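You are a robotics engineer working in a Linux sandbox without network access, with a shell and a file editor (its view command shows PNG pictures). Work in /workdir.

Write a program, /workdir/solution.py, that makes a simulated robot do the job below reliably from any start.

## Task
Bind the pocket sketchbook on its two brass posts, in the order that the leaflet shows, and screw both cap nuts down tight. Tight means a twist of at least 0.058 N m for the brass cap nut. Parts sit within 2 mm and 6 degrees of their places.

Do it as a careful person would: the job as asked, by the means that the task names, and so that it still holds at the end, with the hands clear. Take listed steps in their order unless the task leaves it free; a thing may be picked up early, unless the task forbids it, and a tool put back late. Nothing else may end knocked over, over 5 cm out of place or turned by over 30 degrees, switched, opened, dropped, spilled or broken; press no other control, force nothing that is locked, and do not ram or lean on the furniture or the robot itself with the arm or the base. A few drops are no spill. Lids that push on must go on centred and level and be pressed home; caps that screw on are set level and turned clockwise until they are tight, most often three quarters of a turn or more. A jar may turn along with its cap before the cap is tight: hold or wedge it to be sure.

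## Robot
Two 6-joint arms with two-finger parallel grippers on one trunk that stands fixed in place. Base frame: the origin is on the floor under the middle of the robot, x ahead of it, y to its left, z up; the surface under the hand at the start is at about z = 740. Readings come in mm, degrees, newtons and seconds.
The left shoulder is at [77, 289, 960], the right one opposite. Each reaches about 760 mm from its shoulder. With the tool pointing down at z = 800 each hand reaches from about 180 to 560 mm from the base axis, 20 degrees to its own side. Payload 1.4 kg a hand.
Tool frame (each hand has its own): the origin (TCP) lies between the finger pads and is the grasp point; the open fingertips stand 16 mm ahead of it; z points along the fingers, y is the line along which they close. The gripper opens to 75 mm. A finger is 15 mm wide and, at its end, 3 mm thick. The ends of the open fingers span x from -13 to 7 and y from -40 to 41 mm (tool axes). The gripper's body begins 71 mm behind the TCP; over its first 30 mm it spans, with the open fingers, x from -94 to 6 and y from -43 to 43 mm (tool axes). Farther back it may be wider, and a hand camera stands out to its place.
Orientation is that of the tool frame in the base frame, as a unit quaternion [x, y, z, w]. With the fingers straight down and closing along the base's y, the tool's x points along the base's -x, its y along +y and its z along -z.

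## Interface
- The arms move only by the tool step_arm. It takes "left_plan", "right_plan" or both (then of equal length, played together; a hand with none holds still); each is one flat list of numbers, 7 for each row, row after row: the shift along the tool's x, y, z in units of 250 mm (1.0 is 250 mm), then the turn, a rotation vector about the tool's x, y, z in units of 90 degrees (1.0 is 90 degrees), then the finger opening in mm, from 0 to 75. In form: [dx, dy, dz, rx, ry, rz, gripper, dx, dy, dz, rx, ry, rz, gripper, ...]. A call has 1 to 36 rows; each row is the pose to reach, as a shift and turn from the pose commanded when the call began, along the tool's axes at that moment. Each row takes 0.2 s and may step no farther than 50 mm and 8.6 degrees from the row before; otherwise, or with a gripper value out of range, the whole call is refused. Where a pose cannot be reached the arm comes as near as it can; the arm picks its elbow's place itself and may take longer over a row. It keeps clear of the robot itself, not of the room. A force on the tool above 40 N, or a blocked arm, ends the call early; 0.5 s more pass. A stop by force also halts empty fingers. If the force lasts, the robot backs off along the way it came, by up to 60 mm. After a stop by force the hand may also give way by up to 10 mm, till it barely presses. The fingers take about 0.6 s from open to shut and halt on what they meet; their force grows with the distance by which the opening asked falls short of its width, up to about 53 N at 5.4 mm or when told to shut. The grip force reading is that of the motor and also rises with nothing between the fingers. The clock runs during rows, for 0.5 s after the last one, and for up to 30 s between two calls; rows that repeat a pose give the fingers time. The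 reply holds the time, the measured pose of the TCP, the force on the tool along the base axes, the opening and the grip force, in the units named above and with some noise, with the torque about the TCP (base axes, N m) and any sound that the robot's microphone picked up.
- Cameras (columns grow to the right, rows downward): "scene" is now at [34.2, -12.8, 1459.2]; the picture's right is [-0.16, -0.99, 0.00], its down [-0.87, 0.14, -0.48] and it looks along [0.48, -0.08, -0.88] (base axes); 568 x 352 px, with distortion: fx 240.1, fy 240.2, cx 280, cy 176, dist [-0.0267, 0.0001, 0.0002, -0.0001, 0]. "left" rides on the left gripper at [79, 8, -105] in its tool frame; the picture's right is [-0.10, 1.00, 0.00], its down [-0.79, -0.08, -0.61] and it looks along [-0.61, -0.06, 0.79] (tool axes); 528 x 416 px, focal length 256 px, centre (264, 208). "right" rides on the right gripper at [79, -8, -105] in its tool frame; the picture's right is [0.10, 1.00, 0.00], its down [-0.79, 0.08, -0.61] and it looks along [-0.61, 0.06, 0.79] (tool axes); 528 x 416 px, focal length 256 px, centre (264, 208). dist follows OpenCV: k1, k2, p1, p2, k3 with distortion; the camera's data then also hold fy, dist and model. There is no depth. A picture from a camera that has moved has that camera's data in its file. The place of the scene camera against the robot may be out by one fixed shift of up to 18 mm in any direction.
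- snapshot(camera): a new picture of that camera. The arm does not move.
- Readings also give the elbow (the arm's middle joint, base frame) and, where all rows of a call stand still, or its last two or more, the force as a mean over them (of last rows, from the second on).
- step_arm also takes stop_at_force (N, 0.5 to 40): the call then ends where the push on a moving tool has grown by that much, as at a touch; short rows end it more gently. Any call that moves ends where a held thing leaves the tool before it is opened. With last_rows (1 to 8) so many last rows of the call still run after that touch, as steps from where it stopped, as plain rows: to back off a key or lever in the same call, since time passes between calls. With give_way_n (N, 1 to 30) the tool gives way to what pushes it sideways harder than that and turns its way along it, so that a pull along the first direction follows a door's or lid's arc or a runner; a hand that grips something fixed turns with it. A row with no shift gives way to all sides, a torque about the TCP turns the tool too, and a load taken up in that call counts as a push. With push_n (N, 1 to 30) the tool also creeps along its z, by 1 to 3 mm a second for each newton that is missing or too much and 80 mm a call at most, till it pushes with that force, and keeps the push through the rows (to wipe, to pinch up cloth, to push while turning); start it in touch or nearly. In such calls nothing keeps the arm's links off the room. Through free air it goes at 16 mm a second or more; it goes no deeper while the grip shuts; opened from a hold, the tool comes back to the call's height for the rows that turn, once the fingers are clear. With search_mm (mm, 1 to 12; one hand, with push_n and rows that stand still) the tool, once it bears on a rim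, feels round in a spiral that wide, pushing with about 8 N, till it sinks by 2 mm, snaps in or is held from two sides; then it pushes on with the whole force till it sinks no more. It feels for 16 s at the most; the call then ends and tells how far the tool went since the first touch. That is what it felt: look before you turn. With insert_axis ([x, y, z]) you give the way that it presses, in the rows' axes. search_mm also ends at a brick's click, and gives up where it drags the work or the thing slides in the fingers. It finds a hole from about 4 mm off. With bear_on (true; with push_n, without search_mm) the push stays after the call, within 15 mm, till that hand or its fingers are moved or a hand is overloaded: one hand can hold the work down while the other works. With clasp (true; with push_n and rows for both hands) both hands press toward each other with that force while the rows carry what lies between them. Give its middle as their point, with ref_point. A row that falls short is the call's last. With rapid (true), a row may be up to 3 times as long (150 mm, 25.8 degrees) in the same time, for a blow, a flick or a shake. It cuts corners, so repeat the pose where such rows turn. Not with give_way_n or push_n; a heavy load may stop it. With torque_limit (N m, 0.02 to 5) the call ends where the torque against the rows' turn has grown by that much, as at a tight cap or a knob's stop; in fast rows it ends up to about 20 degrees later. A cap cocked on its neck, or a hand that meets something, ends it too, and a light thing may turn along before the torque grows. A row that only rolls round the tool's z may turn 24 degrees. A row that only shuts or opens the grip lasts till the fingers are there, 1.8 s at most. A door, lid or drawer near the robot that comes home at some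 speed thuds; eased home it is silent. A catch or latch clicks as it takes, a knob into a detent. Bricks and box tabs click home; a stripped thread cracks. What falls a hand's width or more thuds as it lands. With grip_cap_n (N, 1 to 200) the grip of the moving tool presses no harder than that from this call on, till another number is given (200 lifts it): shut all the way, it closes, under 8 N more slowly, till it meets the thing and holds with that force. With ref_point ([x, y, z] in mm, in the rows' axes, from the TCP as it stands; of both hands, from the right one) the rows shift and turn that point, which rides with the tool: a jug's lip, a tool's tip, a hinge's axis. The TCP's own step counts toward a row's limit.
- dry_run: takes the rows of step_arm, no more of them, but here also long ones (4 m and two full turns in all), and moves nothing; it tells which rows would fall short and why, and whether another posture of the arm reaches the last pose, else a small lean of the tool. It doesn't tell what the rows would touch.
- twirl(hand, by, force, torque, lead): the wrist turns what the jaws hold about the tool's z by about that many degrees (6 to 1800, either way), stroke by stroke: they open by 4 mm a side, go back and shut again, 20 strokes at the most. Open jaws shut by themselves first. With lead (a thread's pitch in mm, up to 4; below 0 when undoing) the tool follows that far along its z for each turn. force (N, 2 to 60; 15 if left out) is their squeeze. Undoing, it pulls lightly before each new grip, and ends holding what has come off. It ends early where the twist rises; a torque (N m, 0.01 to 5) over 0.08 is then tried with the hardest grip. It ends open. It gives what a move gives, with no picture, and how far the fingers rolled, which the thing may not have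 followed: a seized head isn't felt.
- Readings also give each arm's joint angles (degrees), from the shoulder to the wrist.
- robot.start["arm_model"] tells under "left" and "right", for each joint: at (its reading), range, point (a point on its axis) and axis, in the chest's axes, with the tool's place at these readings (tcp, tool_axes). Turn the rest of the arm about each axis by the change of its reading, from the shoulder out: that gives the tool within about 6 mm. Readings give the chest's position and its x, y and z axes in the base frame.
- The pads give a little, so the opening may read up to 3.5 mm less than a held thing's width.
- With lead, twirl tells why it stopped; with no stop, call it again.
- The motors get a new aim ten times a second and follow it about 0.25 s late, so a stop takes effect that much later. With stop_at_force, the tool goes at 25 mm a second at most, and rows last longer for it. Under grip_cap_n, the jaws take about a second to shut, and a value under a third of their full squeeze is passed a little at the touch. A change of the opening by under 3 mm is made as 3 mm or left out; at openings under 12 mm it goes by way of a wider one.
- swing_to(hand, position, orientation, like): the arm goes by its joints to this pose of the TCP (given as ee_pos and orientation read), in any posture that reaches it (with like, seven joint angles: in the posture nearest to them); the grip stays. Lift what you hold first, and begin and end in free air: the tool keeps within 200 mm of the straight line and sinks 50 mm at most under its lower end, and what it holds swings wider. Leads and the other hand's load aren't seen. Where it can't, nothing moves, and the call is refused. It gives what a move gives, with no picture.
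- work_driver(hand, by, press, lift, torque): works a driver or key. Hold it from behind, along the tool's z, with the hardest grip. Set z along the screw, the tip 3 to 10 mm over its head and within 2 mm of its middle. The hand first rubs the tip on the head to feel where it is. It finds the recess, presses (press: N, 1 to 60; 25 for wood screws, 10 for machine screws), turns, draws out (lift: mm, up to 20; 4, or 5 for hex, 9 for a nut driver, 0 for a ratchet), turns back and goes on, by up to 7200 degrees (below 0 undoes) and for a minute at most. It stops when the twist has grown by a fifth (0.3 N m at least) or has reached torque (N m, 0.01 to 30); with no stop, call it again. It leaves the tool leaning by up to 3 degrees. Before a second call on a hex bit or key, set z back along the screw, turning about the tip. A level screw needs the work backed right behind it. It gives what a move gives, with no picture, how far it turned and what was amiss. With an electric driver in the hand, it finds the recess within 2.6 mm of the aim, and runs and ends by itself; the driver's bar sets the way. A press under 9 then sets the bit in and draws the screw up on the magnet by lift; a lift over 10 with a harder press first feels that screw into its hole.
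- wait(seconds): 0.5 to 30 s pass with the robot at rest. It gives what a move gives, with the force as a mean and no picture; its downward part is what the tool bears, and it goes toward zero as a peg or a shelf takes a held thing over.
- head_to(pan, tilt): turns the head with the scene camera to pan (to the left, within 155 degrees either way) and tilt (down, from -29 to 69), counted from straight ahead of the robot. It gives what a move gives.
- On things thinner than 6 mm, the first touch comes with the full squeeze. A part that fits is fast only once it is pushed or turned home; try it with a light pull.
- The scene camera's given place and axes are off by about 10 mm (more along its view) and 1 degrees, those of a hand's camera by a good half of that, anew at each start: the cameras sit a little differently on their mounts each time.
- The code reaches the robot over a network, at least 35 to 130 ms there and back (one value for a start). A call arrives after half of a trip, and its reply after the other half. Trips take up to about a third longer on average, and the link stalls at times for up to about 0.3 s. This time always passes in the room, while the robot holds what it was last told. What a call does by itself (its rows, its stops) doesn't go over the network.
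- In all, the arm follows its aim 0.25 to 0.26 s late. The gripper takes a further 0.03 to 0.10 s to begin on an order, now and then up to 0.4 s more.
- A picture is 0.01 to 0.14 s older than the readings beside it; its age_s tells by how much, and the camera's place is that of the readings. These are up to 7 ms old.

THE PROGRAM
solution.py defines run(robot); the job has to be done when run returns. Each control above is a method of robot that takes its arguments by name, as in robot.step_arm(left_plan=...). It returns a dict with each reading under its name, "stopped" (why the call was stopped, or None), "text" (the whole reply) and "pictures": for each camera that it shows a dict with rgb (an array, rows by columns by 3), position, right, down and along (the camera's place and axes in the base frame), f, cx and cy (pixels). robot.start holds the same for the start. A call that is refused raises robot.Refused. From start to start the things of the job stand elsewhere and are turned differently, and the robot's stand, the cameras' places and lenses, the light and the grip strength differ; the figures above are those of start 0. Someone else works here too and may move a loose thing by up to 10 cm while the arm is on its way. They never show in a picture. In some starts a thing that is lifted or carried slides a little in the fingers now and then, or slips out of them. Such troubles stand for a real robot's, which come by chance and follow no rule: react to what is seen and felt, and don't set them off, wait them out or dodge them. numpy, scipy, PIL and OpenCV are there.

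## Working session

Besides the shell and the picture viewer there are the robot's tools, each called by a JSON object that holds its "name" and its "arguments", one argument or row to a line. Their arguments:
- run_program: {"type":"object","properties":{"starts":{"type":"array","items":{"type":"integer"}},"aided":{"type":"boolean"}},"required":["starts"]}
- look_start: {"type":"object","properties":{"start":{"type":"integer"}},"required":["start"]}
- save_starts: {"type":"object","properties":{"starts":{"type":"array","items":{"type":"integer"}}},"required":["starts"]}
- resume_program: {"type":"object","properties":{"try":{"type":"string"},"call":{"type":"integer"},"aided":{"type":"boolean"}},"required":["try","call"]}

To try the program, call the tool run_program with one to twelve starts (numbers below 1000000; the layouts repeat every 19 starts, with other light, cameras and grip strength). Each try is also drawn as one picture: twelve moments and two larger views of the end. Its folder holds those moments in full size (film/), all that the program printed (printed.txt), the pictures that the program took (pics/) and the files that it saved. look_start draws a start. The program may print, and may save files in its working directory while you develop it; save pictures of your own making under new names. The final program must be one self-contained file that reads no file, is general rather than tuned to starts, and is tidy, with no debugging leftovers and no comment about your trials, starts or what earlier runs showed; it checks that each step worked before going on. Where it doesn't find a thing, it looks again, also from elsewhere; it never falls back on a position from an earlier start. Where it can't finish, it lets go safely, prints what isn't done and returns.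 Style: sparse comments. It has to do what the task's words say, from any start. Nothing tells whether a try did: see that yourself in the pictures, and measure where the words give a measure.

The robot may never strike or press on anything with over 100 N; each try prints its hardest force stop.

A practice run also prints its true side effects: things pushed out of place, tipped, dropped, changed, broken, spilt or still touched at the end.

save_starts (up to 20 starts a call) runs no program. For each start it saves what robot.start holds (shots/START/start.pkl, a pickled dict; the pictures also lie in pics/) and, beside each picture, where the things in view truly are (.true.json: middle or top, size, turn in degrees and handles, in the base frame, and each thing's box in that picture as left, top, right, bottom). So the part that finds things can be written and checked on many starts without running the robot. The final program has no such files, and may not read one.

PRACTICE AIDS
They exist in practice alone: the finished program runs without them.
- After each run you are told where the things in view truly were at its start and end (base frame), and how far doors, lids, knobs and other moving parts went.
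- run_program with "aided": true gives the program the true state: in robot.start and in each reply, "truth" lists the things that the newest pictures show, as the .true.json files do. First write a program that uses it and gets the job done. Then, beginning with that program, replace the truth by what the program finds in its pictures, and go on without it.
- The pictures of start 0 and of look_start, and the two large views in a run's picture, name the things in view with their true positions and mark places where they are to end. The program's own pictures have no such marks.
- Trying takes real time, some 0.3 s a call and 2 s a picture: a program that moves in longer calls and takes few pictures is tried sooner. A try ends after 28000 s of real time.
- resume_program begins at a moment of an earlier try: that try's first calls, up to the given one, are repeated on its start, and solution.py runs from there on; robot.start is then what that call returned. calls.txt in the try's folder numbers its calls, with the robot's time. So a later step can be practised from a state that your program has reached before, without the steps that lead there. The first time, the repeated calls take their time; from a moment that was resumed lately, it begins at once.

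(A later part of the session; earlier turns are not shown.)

```bash
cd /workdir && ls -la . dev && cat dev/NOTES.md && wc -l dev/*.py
```

```text
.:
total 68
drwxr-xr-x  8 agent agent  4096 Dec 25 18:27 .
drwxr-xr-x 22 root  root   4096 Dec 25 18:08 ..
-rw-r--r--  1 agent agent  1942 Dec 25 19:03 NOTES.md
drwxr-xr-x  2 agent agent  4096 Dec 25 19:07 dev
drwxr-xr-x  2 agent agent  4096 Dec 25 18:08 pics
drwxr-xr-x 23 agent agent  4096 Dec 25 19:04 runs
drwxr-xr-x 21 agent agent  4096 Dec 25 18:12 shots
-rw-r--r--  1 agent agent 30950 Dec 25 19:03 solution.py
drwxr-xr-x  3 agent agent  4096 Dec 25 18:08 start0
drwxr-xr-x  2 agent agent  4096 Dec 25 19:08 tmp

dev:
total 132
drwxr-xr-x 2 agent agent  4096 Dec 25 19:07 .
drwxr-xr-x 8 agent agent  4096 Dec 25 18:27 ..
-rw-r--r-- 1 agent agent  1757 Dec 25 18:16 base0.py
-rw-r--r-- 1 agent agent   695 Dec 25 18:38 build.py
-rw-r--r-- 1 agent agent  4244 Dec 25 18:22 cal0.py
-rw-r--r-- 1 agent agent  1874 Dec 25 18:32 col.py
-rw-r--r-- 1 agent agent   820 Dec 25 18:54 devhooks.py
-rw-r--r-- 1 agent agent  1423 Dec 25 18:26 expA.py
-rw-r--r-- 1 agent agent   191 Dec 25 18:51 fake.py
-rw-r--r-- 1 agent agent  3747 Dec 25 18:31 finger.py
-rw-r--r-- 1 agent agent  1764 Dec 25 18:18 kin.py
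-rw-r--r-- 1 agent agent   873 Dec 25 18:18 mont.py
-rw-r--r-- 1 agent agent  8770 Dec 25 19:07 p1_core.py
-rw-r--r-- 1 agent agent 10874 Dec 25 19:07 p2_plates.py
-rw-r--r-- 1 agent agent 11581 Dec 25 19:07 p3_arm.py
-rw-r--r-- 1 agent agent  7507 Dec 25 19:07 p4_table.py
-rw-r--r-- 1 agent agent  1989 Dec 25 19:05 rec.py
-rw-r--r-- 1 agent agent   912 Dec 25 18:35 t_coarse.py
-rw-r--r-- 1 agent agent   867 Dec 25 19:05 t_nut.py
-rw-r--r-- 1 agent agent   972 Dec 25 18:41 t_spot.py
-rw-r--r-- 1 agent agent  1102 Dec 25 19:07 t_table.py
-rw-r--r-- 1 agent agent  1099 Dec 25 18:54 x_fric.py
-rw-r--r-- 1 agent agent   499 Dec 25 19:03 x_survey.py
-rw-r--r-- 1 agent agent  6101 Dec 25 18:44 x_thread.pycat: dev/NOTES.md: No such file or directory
```

```bash
cd /workdir && cat dev/p1_core.py dev/p2_plates.py
```

```text
"""Bind the pocket sketchbook: stack six parts on the two posts and screw both cap nuts down."""
import cv2
import numpy as np
from scipy.optimize import linear_sum_assignment
from scipy.spatial.transform import Rotation

UP = np.array([0., 0., 1.])


# ---------------------------------------------------------------- geometry (mm, degrees)

def frame(R=np.eye(3), t=(0, 0, 0)):
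    M = np.eye(4)
    M[:3, :3], M[:3, 3] = R, t
    return M


def rot(v):
    return cv2.Rodrigues(np.radians(np.asarray(v, float)))[0]


def rotvec(R):
    return Rotation.from_matrix(R[:3, :3]).as_rotvec(degrees=True)


def shift(x=0, y=0, z=0):
    return frame(t=(x, y, z))


def turn(x=0, y=0, z=0):
    return frame(rot((x, y, z)))


def flat(x, y, z, yaw=0):
    return frame(rot((0, 0, yaw)), (x, y, z))


def inv(M):
    return frame(M[:3, :3].T, -M[:3, :3].T @ M[:3, 3])


def apply(M, X):
    return np.asarray(X, float) @ M[:3, :3].T + M[:3, 3]


def norm(v):
    return np.linalg.norm(v, axis=-1)


def unit(v):
    return v / np.maximum(norm(v), 1e-9)[..., None]


def wrap(a):
    return (a + 180) % 360 - 180


def yaw_of(M):
    return np.degrees(np.arctan2(M[1, 0], M[0, 0]))


def tilt_of(M):
    return np.degrees(np.arccos(np.clip(M[2, 2], -1, 1)))


def levelled(M, z=None):
    return flat(M[0, 3], M[1, 3], M[2, 3] if z is None else z, yaw_of(M))


def twist(M):
    return np.r_[M[:3, 3], rotvec(M)]


def untwist(d):
    return frame(rot(d[3:]), d[:3])


def ramp(x, low, high):
    return np.clip((x - low) / (high - low), 0, 1)


# ---------------------------------------------------------------- edge models and their fit to a picture
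# A model has a row for each edge sample: point, tangent, direction away from the plain side.

def line(a, b, out, step):
    a, b = np.asarray(a, float), np.asarray(b, float)
    n = max(1, int(round(norm(b - a) / step)))
    X = a + (np.arange(n)[:, None] + .5) / n * (b - a)
    return np.c_[X, np.tile(unit(b - a), (n, 1)), np.tile(out, (n, 1))]


def arc(centre, radius, angles, sense=1):
    a = np.radians(angles)
    radial = np.c_[np.cos(a), np.sin(a), 0 * a]
    return np.c_[centre + radius * radial, np.cross(UP, radial), sense * radial]


class View:
    """A picture, the pose of its camera, and the pixels that the hand hides."""

    def __init__(self, pic, pose=None):
        self.f, self.centre = pic['f'], np.array([pic['cx'], pic['cy']]) - .5
        rgb = np.ascontiguousarray(pic['rgb'][..., :3], np.uint8)
        if pic.get('dist') is not None:
            K = np.array([[self.f, 0, self.centre[0]], [0, pic.get('fy', self.f), self.centre[1]], [0, 0, 1]])
            square = K.copy()
            square[1, 1] = self.f
            rgb = cv2.undistort(rgb, K, np.array(pic['dist'], float), None, square)
        self.rgb = rgb.astype(np.float32)
        self.log = np.log(self.rgb + 30)
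        axes = Rotation.from_matrix(np.array([pic['right'], pic['down'], pic['along']]).T).as_matrix()
        self.given = frame(axes, pic['position'])
        self.pose = self.given if pose is None else pose
        self.hidden = np.zeros(rgb.shape[:2], np.uint8)

    def pixels(self, X):
        return X[..., :2] / np.maximum(X[..., 2:], 1) * self.f + self.centre

    def project(self, X):
        return self.pixels(apply(inv(self.pose), X))

    def ray(self, uv):
        d = (np.asarray(uv, float) - self.centre) / self.f
        return np.concatenate([d, np.ones_like(d[..., :1])], -1) @ self.pose[:3, :3].T

    def on_level(self, uv, z):
        d = self.ray(uv)
        return self.pose[:3, 3] + d * (z - self.pose[2, 3]) / np.minimum(d[..., 2:], -1e-3)

    def sample(self, image, uv, how=cv2.INTER_LINEAR):
        shape = uv.shape[:-1]
        uv = uv.reshape(shape[0], -1, 2).astype(np.float32)
        out = cv2.remap(image, uv, None, how, borderMode=cv2.BORDER_REPLICATE)
        return out.reshape(shape + image.shape[2:])

    def sees(self, uv, hidden=None):
        h, w = self.hidden.shape
        inside = (uv[..., 0] > 2) & (uv[..., 1] > 2) & (uv[..., 0] < w - 3) & (uv[..., 1] < h - 3)
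        return inside & (self.sample(self.hidden if hidden is None else hidden, uv, cv2.INTER_NEAREST) == 0)

    def cover(self, mask, X, margin):
        """Mark the convex hull of camera-frame points in a mask."""
        hull = cv2.convexHull(np.clip(self.pixels(X), -3000, 3000).round().astype(np.int32))
        cv2.fillConvexPoly(mask, hull, 1)
        cv2.polylines(mask, [hull], True, 1, 2 * margin + 1)
        return mask

    def trace(self, M, model):
        """Pixels and outward normals of a model at the camera-frame pose M."""
        X = apply(M, model[:, :3])
        uv = self.pixels(X)
        along = self.pixels(X + .1 * model[:, 3:6] @ M[:3, :3].T) - uv
        out = self.pixels(X + .1 * model[:, 6:9] @ M[:3, :3].T) - uv
        n = unit(along[:, ::-1] * [1, -1])
        return uv, n * np.where((n * out).sum(1) < 0, -1, 1)[:, None]

    def edges(self, uv, n, reach, plain):
        """Offsets of the edges along each normal, weighted by strength and by an even surface behind them."""
        s = np.arange(-reach - plain - 1, reach + 1.6, .5)
        P = uv[:, None] + s[:, None] * n[:, None]
        side = (n[:, ::-1] * [1, -1])[:, None]
        profile = sum(self.sample(self.rgb, P + k * side, cv2.INTER_CUBIC) for k in (-1, 0, 1)) / 3
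        change = profile[:, 2:] - profile[:, :-2]
        g, contrast = norm(change), norm(change / (profile[:, 1:-1] + 30))
        m = int(2 * plain) + 1
        low, mid, high, strength = g[:, m - 1:-2], g[:, m:-1], g[:, m + 1:], contrast[:, m:-1]
        behind = np.max([contrast[:, m - k:-1 - k] for k in range(4, m)], 0)
        weight = ramp(strength, .03, .13) * strength ** 2 / (strength ** 2 + 3 * behind ** 2 + 1e-9)
        weight *= (mid >= low) & (mid > high)
        offset = s[m + 1:-2] + .25 * (low - high) / np.minimum(low - 2 * mid + high, -1e-6)
        best = np.argsort(-weight, 1)[:, :4]
        return np.take_along_axis(offset, best, 1), np.take_along_axis(weight, best, 1)

    def fit(self, M, model, reach, sigma, prior=None, hidden=None, plain=5):
        """Refine a camera-frame pose; sigma is the prior's spread along and about the model's axes.
        Returns the pose and, per sample, 1 (on an edge), 0 (not on one) or nan (out of sight)."""
        prior = M if prior is None else prior
        info = np.diag(1 / np.array(sigma, float) ** 2)
        for span, widths in ((reach, np.geomspace(reach / 1.5, .9, 7)), (2.5, (.9, .6, .45, .4, .4))):
            rows = model(M) if callable(model) else model
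            uv, n = self.trace(M, rows)
            seen = self.sees(uv, hidden)
            found = np.full(len(rows), np.nan)
            if seen.sum() < 4:
                return M, found
            uv, n, X = uv[seen], n[seen], rows[seen, :3]
            offset, weight = self.edges(uv, n, span, plain)
            for width in widths:
                Xc = apply(M, X)
                r = offset - ((self.pixels(Xc) - uv) * n).sum(1)[:, None]
                w = weight * np.exp(-.5 * (r / width) ** 2)
                w /= w.sum(1, keepdims=True) + .1
                pull = np.c_[n, -(n * Xc[:, :2]).sum(1) / Xc[:, 2]] * self.f / Xc[:, 2:] @ M[:3, :3]
                J = np.c_[pull, np.radians(np.cross(X, pull))] / (1.5 * width)
                H = J.T @ (J * w.sum(1)[:, None]) + info
                b = J.T @ (w * r).sum(1) / (1.5 * width) + info @ twist(inv(M) @ prior)
                M = M @ untwist(np.linalg.solve(H, b))
            found[seen] = ((weight > .08) & (abs(r) < .7)).any(1)
        return M, found

    def align(self, poses, model, radius, hidden=None, darker=False):
        """Of these poses, each moved about in the picture, the one that lies best on edges."""
        image = cv2.GaussianBlur(self.log, (0, 0), 1.5)
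        gx, gy = cv2.Sobel(image, -1, 1, 0, scale=1 / 8), cv2.Sobel(image, -1, 0, 1, scale=1 / 8)
        steps = np.arange(-radius, radius + .1, 2.)
        moves = np.stack(np.meshgrid(steps, steps), -1).reshape(-1, 2)
        best = (-1, poses[0])
        for M in poses:
            uv, n = self.trace(M, model)
            P = uv + moves[:, None]
            g = self.sample(gx, P) * n[:, :1] + self.sample(gy, P) * n[:, 1:]
            g = g.sum(2) / 1.7 if darker else norm(g)
            seen = self.sees(P, hidden)
            score = (np.clip(g, -.1, .12) * seen).sum(1) / (seen.sum(1) + .2 * len(uv))
            k = score.argmax()
            if score[k] > best[0]:
                depth = apply(M, model[:, :3])[:, 2].mean()
                best = score[k], shift(*moves[k] * depth / self.f) @ M
        return best[1]


def share(found):
    seen = np.isfinite(found)
    return found[seen].mean() if seen.any() else 0.
from p1_core import *  # dev
# ---------------------------------------------------------------- the flat parts
# A plate's frame: origin on its top face between the holes, x along it away from them, z up.

TABLE, BOARD, RIBS = 740., 746., 755.
POST_TOP, POST_Y, POST_R, HOLE_R, HOLE_IN = 785., 17., 2.5, 3., 11.


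class Plate:
    def __init__(self, name, size, tint, tab=None):
        self.name, (self.length, self.width, self.thick), self.tab = name, size, tab
        self.tint = np.array(tint, np.float32)
        self.end = self.length - HOLE_IN
        self.mid = self.length / 2 - HOLE_IN
        w, r = self.width / 2, 3.
        rows = [line((-HOLE_IN, r - w, 0), (-HOLE_IN, w - r, 0), (-1, 0, 0), 1.5)]
        for s in (-1, 1):
            rows.append(line((r - HOLE_IN, s * w, 0), (12, s * w, 0), (0, s, 0), 1))
            rows.append(line((12, s * w, 0), (self.end - r, s * w, 0), (0, s, 0), 3))
            rows.append(arc((r - HOLE_IN, s * (w - r), 0), r, s * np.array([110, 135, 160])))
        far = line((self.end, r - w, 0), (self.end, w - r, 0), (1, 0, 0), 2)
        if tab:
            far[:, 0] += HOLE_IN * (far[:, 1] * tab > 2)
            far = far[abs(far[:, 1] * tab - 2) > 2]
        self.outline = np.vstack(rows + [far])
        self.holes = np.vstack([arc((0, s * POST_Y, 0), HOLE_R, np.arange(0, 360, 24), -1) for s in (-1, 1)])
        self.model = self.outline if name == 'back' else np.vstack([self.outline, self.holes])
        self.box = np.array([(x, y, z) for x in (-HOLE_IN, self.end + HOLE_IN * bool(tab))
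                             for y in (-w, w) for z in (0, -self.thick)])
        self.face = np.array([(x, y, 0) for x in np.linspace(8, self.end - 8, 16) for y in np.linspace(-19, 19, 6)])

    def reversed(self, M):
        return M @ flat(2 * self.mid, 0, 0, 180)


BACK = Plate('back', (160, 56, 4), (-5, 3, 2))
BLACK = Plate('black page block', (157, 54, 8), (-1.5, -1.5, -1.5))
ORANGE = Plate('orange divider', (157, 54, 3), (3, 0, -3), tab=1)
KRAFT = Plate('kraft page block', (157, 54, 8), (6, 0, -6))
PINK = Plate('pink divider', (157, 54, 3), (5, -9, 4), tab=-1)
WHITE = Plate('white page block', (157, 54, 8), (1, 1.5, 2.5))
COVER = Plate('painted cover', (160, 56, 4), (-5, 5, 0))
ORDER = (BLACK, ORANGE, KRAFT, PINK, WHITE, COVER)


def hsv(rgb):
    out = cv2.cvtColor(np.asarray(rgb, np.float32).reshape(-1, 1, 3) / 255, cv2.COLOR_RGB2HSV)
    return np.moveaxis(out.reshape(np.shape(rgb)), -1, 0)


def looks_like(plate, view, M):
    """0 to 1: how well the colours at this camera-frame pose suit the plate."""
    uv = view.pixels(apply(M, plate.face))
    rgb = view.sample(view.rgb, uv)[view.sees(uv)]
    if len(rgb) < 20:
        return 0.
    h, s, v = hsv(rgb)

    def hue(centre, width):
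        return ramp(abs(wrap(h - centre)), width + 8, width)

    if plate in (BACK, COVER):
        green = np.mean(hue(175, 60) * ramp(s, .1, .2))
        spread = np.percentile(abs(wrap(h - np.median(h))), 70)
        return ramp(green, .25, .55) * (ramp(spread, 12, 6) if plate is BACK else ramp(spread, 6, 12))
    if plate is BLACK:
        return np.mean(ramp(s * v, .12, .06) * ramp(v, .6, .45))
    if plate is WHITE:
        return np.mean(ramp(s, .4, .15) * ramp(v, .25, .5))
    if plate is PINK:
        return np.mean(hue(335, 30) * ramp(s, .05, .2))
    warm = np.mean(hue(34, 16) * ramp(s, .15, .25))
    strong = np.median(s + .5 * np.maximum(v - .9, 0))
    orange = .5 + .5 * np.tanh((strong - .56) / .2)
    return warm * ramp(strong, .22, .34) * (.3 + .7 * (orange if plate is ORANGE else 1 - orange))


def rectangles(view, tint, size, centre, radius, step, count=6, yaws=range(0, 180, 4)):
    """Level rectangles that stand out from their surroundings in this tint: (score, pose of the middle)."""
    image = np.dstack([cv2.GaussianBlur(view.log @ tint, (0, 0), .7), 1 - view.hidden.astype(np.float32)])
    K = np.array([[view.f, 0, view.centre[0]], [0, view.f, view.centre[1]], [0, 0, 1]])
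    a, b = (int(round(v / 2 / step)) for v in size)
    r = int(radius / step)
    n = r + a + 8
    d = max(2, int(round(4.5 / step)))

    def part(image, x, y):
        return image[n - r + y:n + r + 1 + y, n - r + x:n + r + 1 + x]

    found = []
    for yaw in yaws:
        grid = flat(*centre, yaw) @ shift(-n * step, -n * step)
        H = K @ (inv(view.pose) @ grid)[:3, [0, 1, 3]] * [step, step, 1]
        top = cv2.warpPerspective(image, H, (2 * n + 1,) * 2, flags=cv2.INTER_LINEAR | cv2.WARP_INVERSE_MAP)
        top[..., 1] = top[..., 1] > .99
        top[..., 0] *= top[..., 1]
        along, across = cv2.blur(top, (a - 2, 2)), cv2.blur(top, (2, 2 * b - 4))
        sides = [(along, x, s * (b - d), x, s * (b + d)) for x in (-a // 2, a // 2) for s in (-1, 1)]
        sides += [(across, s * (a - d - 1), 0, s * (a + d + 1), 0) for s in (-1, 1)]
        total, weight, worst = 0, 0, 1
        for strip, x0, y0, x1, y1 in sides:
            inner, outer = part(strip, x0, y0), part(strip, x1, y1)
            seen = np.minimum(inner[..., 1], outer[..., 1]) > .3
            step_up = np.tanh(inner[..., 0] / (inner[..., 1] + 1e-6) - outer[..., 0] / (outer[..., 1] + 1e-6))
            total, weight = total + step_up * seen, weight + seen
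            worst = np.minimum(worst, np.where(seen, step_up, .5))
        score = cv2.GaussianBlur((.6 * total / (weight + .5) + .4 * worst).astype(np.float32) * (weight > 3), (0, 0), 1.2)
        for _ in range(count):
            _, best, _, (x, y) = cv2.minMaxLoc(score)
            found.append((best, flat(*centre, yaw) @ shift((x - r) * step, (y - r) * step)))
            cv2.circle(score, (x, y), b, -1, -1)
    kept = []
    for score, M in sorted(found, key=lambda item: -item[0]):
        if score > .1 and all(norm(M[:2, 3] - other[:2, 3]) > size[1] / 2 for _, other in kept):
            kept.append((score, M))
    return kept[:count]


def candidates(view, plate, centre, radius, step):
    """Likely level poses of a plate, best first; which end has the holes is left open."""
    out = []
    for score, M in rectangles(view, plate.tint, (plate.length, plate.width), centre, radius, step):
        M = M @ shift(-plate.mid)
        out.append((score * looks_like(plate, view, inv(view.pose) @ M), M))
    return sorted((c for c in out if c[0] > .1), key=lambda c: -c[0])


def posts(height):
    """Outline of both posts over a face that lies this far under their tips."""
    def model(M):
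        eye, rows = inv(M)[:3, 3], []
        for s in (-1, 1):
            foot = np.array([0, s * POST_Y, 0])
            away = np.degrees(np.arctan2(foot[1] - eye[1], -eye[0]))
            rim = foot + (height - 1.2) * UP
            rows.append(arc(rim, POST_R, away + np.arange(-80, 81, 20)))
            for side in (-90, 90):
                out = rot((0, 0, away + side))[:, 0]
                rows.append(line(foot + POST_R * out + 2 * UP, rim + POST_R * out, out, 2))
        rows = np.vstack(rows)
        rows[:, 6:] *= -1
        return rows
    return model


def hide_posts(view, M, height, mask):
    for s in (-1, 1):
        ring = arc((0, s * POST_Y, 0), POST_R, np.arange(0, 360, 45))[:, :3]
        view.cover(mask, apply(M, np.vstack([ring, ring + height * UP])), 2)
    return mask


def end_marks(view, plate, M):
    """How much of the holes (or posts) shows at the origin's end; nan where that end is out of sight."""
    if plate is BACK:
        found = view.fit(M, posts(POST_TOP - TABLE - BACK.thick), 3, (.5, .5, .5, 1.5, 1.5, .3), plain=3)[1]
    else:
        found = view.fit(M, plate.holes, 2.5, (.5, .5, .1, .1, .1, .3), plain=3)[1]
    return share(found) if np.isfinite(found).mean() > .4 else np.nan


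def settle(view, plate, guess, radius=10, leaning=False):
    """Fit a plate near a world pose, either way round: (quality, camera-frame pose, evidence for its way round)."""
    M = inv(view.pose) @ guess @ shift(plate.mid)
    tilts = [(a, b) for a in (-12, 0, 12) for b in (-7, 0, 7)] if leaning else [(0, 0)]
    poses = [M @ shift(z=z) @ turn(a, b, c) @ shift(-plate.mid)
             for z in (-10, 0, 10) for c in (-2.5, 0, 2.5) for a, b in tilts]
    M = view.align(poses, plate.outline[plate.outline[:, 0] <= plate.end][::3], radius)
    spread = (10, 10, 10, 6, 6, 5) if leaning else (10, 10, 10, 2, 2, 5)
    x = plate.outline[:, 0]
    weight = np.where(x >= plate.end, 1.5, np.where(x < 12, .5, 1))
    ways = []
    for start in (M, plate.reversed(M)):
        N = view.fit(start, plate.outline, 5, spread)[0]
        N, found = view.fit(N, plate.model, 3, spread, prior=start)
        found = found[:len(x)]
        seen = np.isfinite(found)
        quality = np.sum(found[seen] * weight[seen]) / max(weight[seen].sum(), .6 * weight.sum())
        ways.append((quality * min(1, 2.5 * looks_like(plate, view, N)), N, end_marks(view, plate, N)))
    marks = np.nan_to_num([w[2] for w in ways], nan=.35) + [w[0] for w in ways]
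    quality, N, _ = ways[int(marks[1] > marks[0] + .05)]
    return quality, N, np.ptp(marks)


def spot(view, plate, centre, radius, leaning=False):
    """Search a picture for a plate; gives a list of what settle gives, the likeliest first."""
    found = [settle(view, plate, M, 6, leaning) for _, M in candidates(view, plate, centre, radius, 2.5)[:2]]
    return sorted((f for f in found if f[0] > .6), key=lambda f: -f[0] - looks_like(plate, view, f[1]))


# ---------------------------------------------------------------- the nuts
# A nut's frame: origin in its middle, z toward its closed end.

NUT_R, NUT_H = 7.5, 12.


def brass_spots(view):
    """Round spots of a nut's size that are yellower than all around them: (strength, world point)."""
    log = np.log(cv2.GaussianBlur(view.rgb, (0, 0), .6) + 10)
    yellow = .7 * log[..., 0] + 1.3 * log[..., 1] - 2 * log[..., 2]
    painted = ramp(log[..., 1] - log[..., 0] + np.maximum(log[..., 2] - log[..., 1], 0), .2, .35)
    spots = []
    for r in (3, 4, 5, 7, 9, 12, 16):
        disc, wide, wider = (cv2.getStructuringElement(cv2.MORPH_ELLIPSE, (2 * int(k * r) + 1,) * 2) for k in (1, 1.5, 2))
        filled = cv2.morphologyEx(yellow, cv2.MORPH_CLOSE, disc)
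        top = np.tanh(2 * cv2.morphologyEx(filled, cv2.MORPH_TOPHAT, wide))
        ring = wider - np.pad(wide, (len(wider) - len(wide)) // 2)
        score = cv2.filter2D(top, -1, disc / disc.sum()) - cv2.filter2D(1.5 * top + painted, -1, ring / ring.sum())
        for v, u in np.argwhere((score > .4) & (score == cv2.dilate(score, wide)) & (view.hidden == 0)):
            X = view.on_level((u, v), BOARD + 3)
            if .75 < NUT_R * view.f / apply(inv(view.pose), X)[2] / r < 1.4:
                spots.append((score[v, u], X))
    kept = []
    for score, X in sorted(spots, key=lambda item: -item[0]):
        if all(norm(X - other) > 12 for _, other in kept):
            kept.append((score, X))
    return kept
```

```bash
cd /workdir && cat dev/p3_arm.py dev/p4_table.py
```

```text
from p2_plates import *  # dev
# ---------------------------------------------------------------- an arm with its camera

DOWN = turn(y=180)
FRICTION = np.array([.17, .34, .24, .22, .2, .17])
SWING = np.array([.9, 1.2, -1, 1.2, .7, .7])
# Corners of a finger's outline in the tool frame, y counted outward from its pad.
FINGER = np.array([(5.6, .1, 16), (6.5, 2.6, 16), (6.7, 7.45, -11.5), (7, 21.2, -45), (-6.8, -.1, 14.1), (-49.6, 2, -36)])
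FINGER_ROOT = np.array([(7, 0, -62), (7, 27, -62), (-70, 0, -62)])
BODY = np.array([(x, y, z) for x in (8, -94) for y in (-75, 75) for z in (-56, -75)], float)


class Trouble(Exception):
    """A step did not work out."""


def finger_outline(opening):
    rows = []
    for s in (-1, 1):
        V = (FINGER + (0, opening / 2, 0)) * (1, s, 1)
        for a, b, out, step in ((0, 1, (1, 0, 1), .8), (1, 2, (0, s, 0), 2.8), (2, 3, (0, s, 0), 3),
                                (0, 4, (0, -s, 0), 3), (4, 5, (0, -s, 0), 4)):
            rows.append(line(V[a], V[b], out, step))
    return np.vstack(rows)


def hand_pose(x, y, z, yaw=0, lean=0):
    """Tool pose with the fingers down, leaning away from the camera's side."""
    return flat(x, y, z, yaw) @ turn(y=-lean) @ DOWN


class Link:
    """The robot and its latest readings."""

    def __init__(self, robot):
        self.robot, self.now = robot, robot.start

    def call(self, name, **args):
        reply = getattr(self.robot, name)(**args)
        if 'left_ee_pos' in reply:
            self.now = reply
        return reply


class Arm:
    def __init__(self, link, side):
        self.link, self.side, self.sign = link, side, 1 if side == 'left' else -1
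        start = link.robot.start
        model = start['arm_model'][side]
        chest = frame(np.array(start['chest axes']).T, start['chest position'])
        base, shoulder, _, elbow, pitch, sway, roll = apply(chest, model['point'])
        tool = chest @ frame(np.array(model['tool_axes']).T, model['tcp'])
        wrist = roll + tool[:3, 2] * ((sway - roll) @ tool[:3, 2])
        self.base, self.offset = np.r_[base[:2], shoulder[2]], norm((shoulder - base)[:2])
        self.links = norm(elbow - shoulder), norm(pitch - elbow), norm(wrist - pitch)
        self.wrist = apply(inv(tool), wrist)
        self.slack = np.zeros(6)
        self.grip = min(75., self.read('opening'))
        self.mount = inv(self.reading()) @ View(start['pictures'][side]).given
        self.eye = self.mount
        self.aim, self.halt, self.load, self.held = self.reading(), None, None, None
        self.samples, self.gains = [], None

    def read(self, name):
        return self.link.now[f'{self.side}_{name}']

    def reading(self):
        return frame(Rotation.from_quat(self.read('orientation')).as_matrix(), self.read('ee_pos'))

    # Joints: azimuth, upper arm's rise, elbow bend, wrist bend, wrist sway, roll.
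    def joints(self, M):
        a, b, c = self.links
        w = apply(M, self.wrist) - self.base
        azimuth = np.degrees(np.arctan2(w[1], w[0]))
        R = rot((0, 0, -azimuth)) @ M[:3, :3] @ DOWN[:3, :3]
        lean, sway, roll = -np.arctan2(R[0, 2], R[2, 2]), -np.arcsin(R[1, 2]), np.arctan2(R[1, 0], R[1, 1])
        r, z = np.hypot(w[0], w[1]) - self.offset - c * np.sin(lean), w[2] + c * np.cos(lean)
        bend = np.arccos(np.clip((r * r + z * z - a * a - b * b) / (2 * a * b), -1, 1))
        rise = np.arctan2(z, r) + np.arctan2(b * np.sin(bend), a + b * np.cos(bend))
        return np.r_[azimuth, np.degrees([rise, bend, rise - bend - lean + np.pi / 2, sway, roll])]

    def forward(self, q):
        a, b, c = self.links
        angles = np.radians([q[1], q[1] - q[2], q[1] - q[2] - q[3]])
        w = (self.offset + np.cos(angles) @ self.links, 0, np.sin(angles) @ self.links)
        lean = q[1] - q[2] - q[3] + 90
        return (flat(*self.base, q[0]) @ shift(*w) @ turn(y=-lean) @ turn(x=q[4]) @ turn(z=q[5]) @ DOWN
                @ shift(*-self.wrist))

    def room(self, M):
        """Degrees left to the nearest joint limit at this pose."""
        q = self.joints(M)
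        return min(q[2] - 14, 152 - q[2], 100 - q[3], 75 - abs(q[4]), 116 - abs(q[5]))

    # The true tool is tilted and lies higher or lower than read; level things in the pictures tell by how much.
    def error_basis(self, q):
        M = self.forward(q)
        columns = []
        for j in range(1, 5):
            N = self.forward(q + np.eye(6)[j])
            columns.append(np.r_[rotvec(N @ inv(M))[:2], N[2, 3] - M[2, 3]])
        stretch = (norm(M[:2, 3] - self.base[:2]) - 400) / 200
        columns = [k * c for k, c in zip((.8, .8, 2, 2), columns)] + [.5 * stretch * c for c in columns[:3]]
        columns += [.7 * np.r_[M[:2, k], 0] for k in (0, 1)] + [(.3, 0, 0), (0, .3, 0), (0, 0, 3)]
        return np.array(columns).T

    def covariance(self, a, b):
        gap = norm((a[0] - b[0]) / (40, 20, 30, 25, 15, 40))
        return a[1] @ b[1].T + np.diag([.4, .4, 1.2]) ** 2 * np.exp(-gap)

    def learn(self, q, tilt, height, noise):
        """Take in a measured error of the corrected pose at these joint angles."""
        sample = (q, self.error_basis(q), self.error(q) + np.r_[tilt, height], np.array([.25, .25, .8]) * noise)
        self.samples = [s for s in self.samples if norm(s[0] - q) > 5][-39:] + [sample]
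        K = np.block([[self.covariance(a, b) for b in self.samples] for a in self.samples])
        K += np.diag(np.concatenate([s[3] for s in self.samples]) ** 2)
        self.gains = np.linalg.solve(K, np.concatenate([s[2] for s in self.samples]))

    def error(self, q):
        if not self.samples:
            return np.zeros(3)
        here = q, self.error_basis(q)
        return np.hstack([self.covariance(here, s) for s in self.samples]) @ self.gains

    def corrected(self, M, sense=1):
        e = sense * self.error(self.joints(M))
        return frame(rot((e[0], e[1], 0)) @ M[:3, :3], M[:3, 3] + e[2] * UP)

    def pose(self):
        return self.corrected(self.reading())

    def look(self):
        view = View(self.link.call('snapshot', camera=self.side)['pictures'][self.side])
        view.tool = frame(view.given[:3, :3] @ self.mount[:3, :3].T, self.read('ee_pos'))
        view.pose = self.corrected(view.tool) @ self.eye
        for s in (-1, 1):
            V = (np.vstack([FINGER, FINGER_ROOT]) + (0, self.read('opening') / 2, 0)) * (1, s, 1)
            for part in (V[[0, 1, 2, 4, 5]], V[2:]):
                view.cover(view.hidden, apply(inv(self.eye), part), 3)
        view.cover(view.hidden, apply(inv(self.eye), BODY), 3)
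        REC(self, view)  # dev
        return view

    def level_by(self, view, *faces):
        """Correct the true pose by level faces, each a camera-frame pose and a known height."""
        tool = view.pose @ inv(self.eye)
        poses = [(view.pose @ M, height) for M, height in faces]
        normal = unit(np.median([W[:3, 2] for W, _ in poses], 0))
        rise = np.median([height + (tool - W)[:3, 3] @ normal for W, height in poses]) - tool[2, 3]
        tilt = np.degrees(np.cross(normal, UP))[:2]
        LOG('  level', self.side, tilt, rise, 'had', self.error(self.joints(view.tool)))  # dev
        self.learn(self.joints(view.tool), tilt, rise, (min(norm(M[:3, 3]) for M, _ in faces) / 150) ** 1.5)
        view.pose = self.corrected(view.tool) @ self.eye

    def calibrate(self):
        """Find the camera's true place on the hand from the outline of the open fingers."""
        view = self.look()
        view.hidden[:] = 0
        model, nominal = finger_outline(self.read('opening')), inv(self.mount)
        M = view.align([shift(z=z) @ nominal for z in range(-21, 22, 3)], model, 34, darker=True)
        M, found = view.fit(M, model, 5, (6, 6, 6, .4, .4, .4), prior=nominal)
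        LOG('calibrate', self.side, share(found), twist(M @ self.mount))  # dev
        if share(found) > .88:
            self.eye = inv(M)
        return share(found) > .88

    def step(self, poses, **options):
        """Command these poses, a row each; tells whether all were run."""
        self.halt = None
        while poses and not self.halt:
            count = len(poses) if len(poses) <= 30 else 24
            plan = []
            for M in poses[:count]:
                d = twist(inv(self.aim) @ M)
                plan += [*d[:3] / 250, *d[3:] / 90, self.grip]
            reply = self.link.call('step_arm', **{f'{self.side}_plan': [float(v) for v in plan]}, **options)
            self.halt = reply['stopped'] or next((v for k, v in reply.items() if 'out of reach' in k), None)
            self.aim, poses = poses[count - 1], poses[count:]
        if self.halt:
            LOG('  HALT', self.halt)  # dev
            self.aim = self.reading()
        self.slack = np.clip(self.joints(self.aim) - self.joints(self.reading()), -FRICTION, FRICTION)
        return not self.halt

    def move(self, goal, speed=30., **options):
        """Move the true tool to a pose, leading each joint by its friction; speed is in mm a row."""
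        q0, q1 = self.joints(self.reading()), self.joints(self.corrected(goal, -1))
        lead = np.where(abs(q1 - q0) > .04, np.sign(q1 - q0) * FRICTION, self.slack)
        qa, qb = q0 + self.slack, q1 + lead
        A, B = self.forward(qa), self.forward(qb)
        size = max(norm(B[:3, 3] - A[:3, 3]) / speed, norm(rotvec(inv(A) @ B)) / 5.5, abs(qb - qa)[5] / 6.5)
        n = int(size) + 1
        marks = np.r_[.3 / n, np.arange(1, n) / n, 1 - np.array([.45, .15, 0, 0]) / n]
        self.aim = A
        return self.step([frame(self.forward(qa + t * (qb - qa))[:3, :3], A[:3, 3] + t * (B - A)[:3, 3])
                          for t in marks], **options)

    def go(self, goal, speed=30., within=4.):
        """Move through free air and make sure of getting there."""
        for _ in range(3):
            self.move(goal, speed)
            if self.link.now['stopped']:
                raise Trouble(f'the {self.side} arm was stopped: {self.halt}')
            miss = twist(inv(goal) @ self.pose())
            if norm(miss[:3]) + norm(miss[3:]) < within:
                return
        if norm(miss[:3]) + norm(miss[3:]) > within + 6:
            raise Trouble(f'the {self.side} arm does not reach its goal')

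    def home_in(self, goal, measure):
        """Come down on a goal that measure() renews, always from one side, and average out the scatter.
        Gives the command that suits it best."""
        self.aim = self.forward(self.joints(self.reading()) + self.slack)
        best = self.forward(self.joints(self.corrected(goal, -1)) - np.sign(SWING) * FRICTION)
        good = 0
        for _ in range(8):
            q = self.joints(best)
            start = self.joints(self.aim)
            rows = [(start + q + SWING) / 2] + [q + t * SWING for t in (1, 1, .7, .45, .25, .1, .04, 0, 0)]
            if not self.step([self.forward(row) for row in rows]):
                break
            miss = twist(inv(self.pose()) @ measure())
            size = max(norm(miss[:2]), abs(miss[2]) / 1.5, norm(miss[3:]))
            good = good + 1 if size < 1.1 else 0
            LOG('  home', miss, good)  # dev
            best = best @ untwist(miss * (.9 if not good else 1 / (good + .7)))
            if good > 1 or good and size < .4:
                return best
        raise Trouble(f'the {self.side} hand does not settle on its goal')

    def fingers(self, opening, force=None):
        self.grip = opening
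        self.step([self.aim] * (3 if force else 1), **({'grip_cap_n': force} if force else {}))
        return self.read('opening')
from p3_arm import *  # dev
# ---------------------------------------------------------------- what lies where

BOARD_SIZE, BOARD_LEAD, CELL = (300., 250.), 33., 4.


def corners(M, x0, x1, half):
    return apply(M, [(x0, -half, 0), (x1, -half, 0), (x1, half, 0), (x0, half, 0)])[:, :2]


class Table:
    """World poses of the plates and nuts; the book is kept as the pose of its back."""

    def __init__(self):
        self.stack, self.places, self.nuts = [BACK], {}, []
        self.boards, self.ribs, self.known = [], [], []
        self.seen, self.spots = [], []

    def height(self):
        return TABLE + sum(plate.thick for plate in self.stack)

    def book(self):
        return levelled(self.places[BACK], self.height())

    def loose(self):
        return [plate for plate in ORDER if plate not in self.stack]

    def middle(self, plate):
        return apply(self.places[plate], (plate.mid, 0, 0))

    def on_board(self, X, margin=0.):
        return any((abs(apply(inv(B), X)[:2]) < np.array(BOARD_SIZE) / 2 + margin).all() for B in self.boards)

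    def floor(self, X):
        return BOARD if self.on_board(X) else TABLE

    def rest(self, plate, W):
        """Height of the face of a plate that lies flat at this pose."""
        X = apply(W, (plate.mid, 0, 0))
        if plate is self.stack[-1]:
            return self.height()
        if not self.boards or any(norm((X - M[:3, 3])[:2]) < 30 for M in self.ribs) and X[2] - plate.thick > RIBS - 7:
            return RIBS + plate.thick
        return self.floor(X) + plate.thick

    def absorb(self, arm, view):
        """Note all that a picture from high up shows."""
        centre = view.on_level((view.centre[0], view.centre[1] - 70), RIBS)[:2]
        found = []
        for plate in self.stack[-1:] + self.loose():
            z = self.height() if plate in self.stack else RIBS + plate.thick - 6 * bool(self.boards)
            for quality, M, way in spot(view, plate, (*centre, z), 270, leaning=bool(self.boards)):
                found.append((quality * (.3 + .7 * looks_like(plate, view, M)), plate, M, way, quality))
        flat_ones = [(M, self.rest(plate, view.pose @ M)) for score, plate, M, _, quality in found
                     if quality > .88 and score > .6 and norm(M[:3, 3]) < 480]
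        if flat_ones and not self.boards:
            arm.level_by(view, *flat_ones)
        for score, plate, M, way, _ in found:
            NOTE(view, 'seen', M=M, rows=plate.model)  # dev
            near = 1 / (1 + (norm(apply(M, (plate.mid, 0, 0))) / 450) ** 4)
            self.seen.append((score * near, score, plate, view.pose @ M, way))
        self.spots += [(score / (1 + (norm(X - view.pose[:3, 3]) / 520) ** 4), X, id(view)) for score, X in brass_spots(view)]

    def resolve(self):
        """Share the sightings out among the plates; tells whether all were found."""
        plates, groups = self.stack[-1:] + self.loose(), []
        for sighting in sorted(self.seen, key=lambda s: -s[0]):
            X = apply(sighting[3], (sighting[2].mid, 0, 0))
            group = min(groups, key=lambda g: norm((g[0] - X)[:2]), default=None)
            if group and norm((group[0] - X)[:2]) < 45:
                group[1].append(sighting)
            elif abs(X[2] - RIBS) < 40:
                groups.append((X, [sighting]))
        votes = np.array([[sum(s[0] for s in members if s[2] is plate) for plate in plates]
                          for _, members in groups]).reshape(-1, len(plates))
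        merit = votes / (votes.max(1, keepdims=True) + .3)
        LOG('merit', [g[0][:2].round() for g in groups], '\n', merit)  # dev
        self.places = {}
        for i, j in zip(*linear_sum_assignment(-merit)):
            if merit[i, j] > .25:
                plate = plates[j]
                members = [s for s in groups[i][1] if s[2] is plate]
                W = members[0][3]
                if sum(s[0] * s[4] * (s[3][:3, 0] @ W[:3, 0]) for s in members) < 0:
                    W = plate.reversed(W)
                self.put(plate, W)
        if len(self.places) == len(plates) and not self.boards:
            self.lay_boards()
        self.resolve_nuts()
        return len(self.places) == len(plates)

    def put(self, plate, W):
        if plate in self.stack:
            self.places[BACK] = levelled(W, TABLE + BACK.thick)
        else:
            self.places[plate] = levelled(W, self.rest(plate, W))

    def lay_boards(self):
        """The parts lie side by side toward the far end of their two boards."""
        plates = sorted(ORDER, key=lambda plate: self.middle(plate)[1])
        for three in (plates[:3], plates[3:]):
            yaw = np.median([wrap(2 * yaw_of(self.places[plate])) / 2 for plate in three])
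            M = flat(*np.median([self.middle(plate) for plate in three], 0)[:2], BOARD, yaw)
            self.boards.append(M @ shift(-BOARD_LEAD))
            self.ribs += [M @ shift(y=y) for y in (-85, 0, 85)]
            self.known.append(corners(self.boards[-1], -BOARD_SIZE[0] / 2, BOARD_SIZE[0] / 2, BOARD_SIZE[1] / 2))
        self.known.append(corners(self.places[BACK], -HOLE_IN, BACK.end, BACK.width / 2))
        self.known = cv2.convexHull(np.vstack(self.known).astype(np.float32))

    def resolve_nuts(self):
        groups = []
        for score, X, source in sorted(self.spots, key=lambda s: -s[0]):
            group = next((g for g in groups if norm(g[1] - X) < 45 and source not in g[2]), None)
            if group:
                group[0] += score ** 3 / 2
                group[2].append(source)
            else:
                groups.append([score ** 3, X, [source]])
        for group in groups:
            X = group[1]
            if len(self.known):
                group[0] *= ramp(cv2.pointPolygonTest(self.known, tuple(X[:2]), True), -170, -60)
                group[0] *= ramp(max(B[0, 3] for B in self.boards) + 200 - X[0], 0, 70)
            for plate, W in self.places.items():
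                if (abs(apply(inv(W), X)[:2] - (plate.mid, 0)) < (plate.length / 2, plate.width / 2)).all():
                    group[0] *= .1
        groups.sort(key=lambda g: -g[0])
        LOG('nuts', *['%.2f@%d,%d' % (g[0], *g[1][:2]) for g in groups[:6]])  # dev
        self.nuts = [flat(*X[:2], self.floor(X) + NUT_H / 2) for score, X, _ in groups if score > .08]

    def clearance(self, *ignored):
        """A function that gives the distance from points to the nearest thing, step or unknown ground."""
        free = np.zeros((400, 400), np.uint8)

        def cells(points):
            return ((np.asarray(points)[..., :2] + (400, 800)) / CELL).round().astype(np.int32)

        cv2.fillConvexPoly(free, cells(self.known), 1)
        cv2.polylines(free, [cells(self.known)], True, 1, 7)
        for B in self.boards:
            cv2.polylines(free, [cells(corners(B, -BOARD_SIZE[0] / 2, BOARD_SIZE[0] / 2, BOARD_SIZE[1] / 2))], True, 0)
        shapes = [corners(M, -75, 75, 24) for M in self.ribs]
        shapes += [corners(W, -HOLE_IN, plate.box[:, 0].max(), plate.width / 2)
                   for plate, W in self.places.items() if not any(plate is thing for thing in ignored)]
        shapes += [corners(levelled(W), -9, 9, 9) for W in self.nuts[:3] if not any(W is thing for thing in ignored)]
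        for shape in shapes:
            cv2.fillConvexPoly(free, cells(shape), 0)
        distance = cv2.distanceTransform(free, cv2.DIST_L2, 5) * CELL
        return lambda points: distance[tuple(np.clip(cells(points), 0, 399).T[::-1])].T
```

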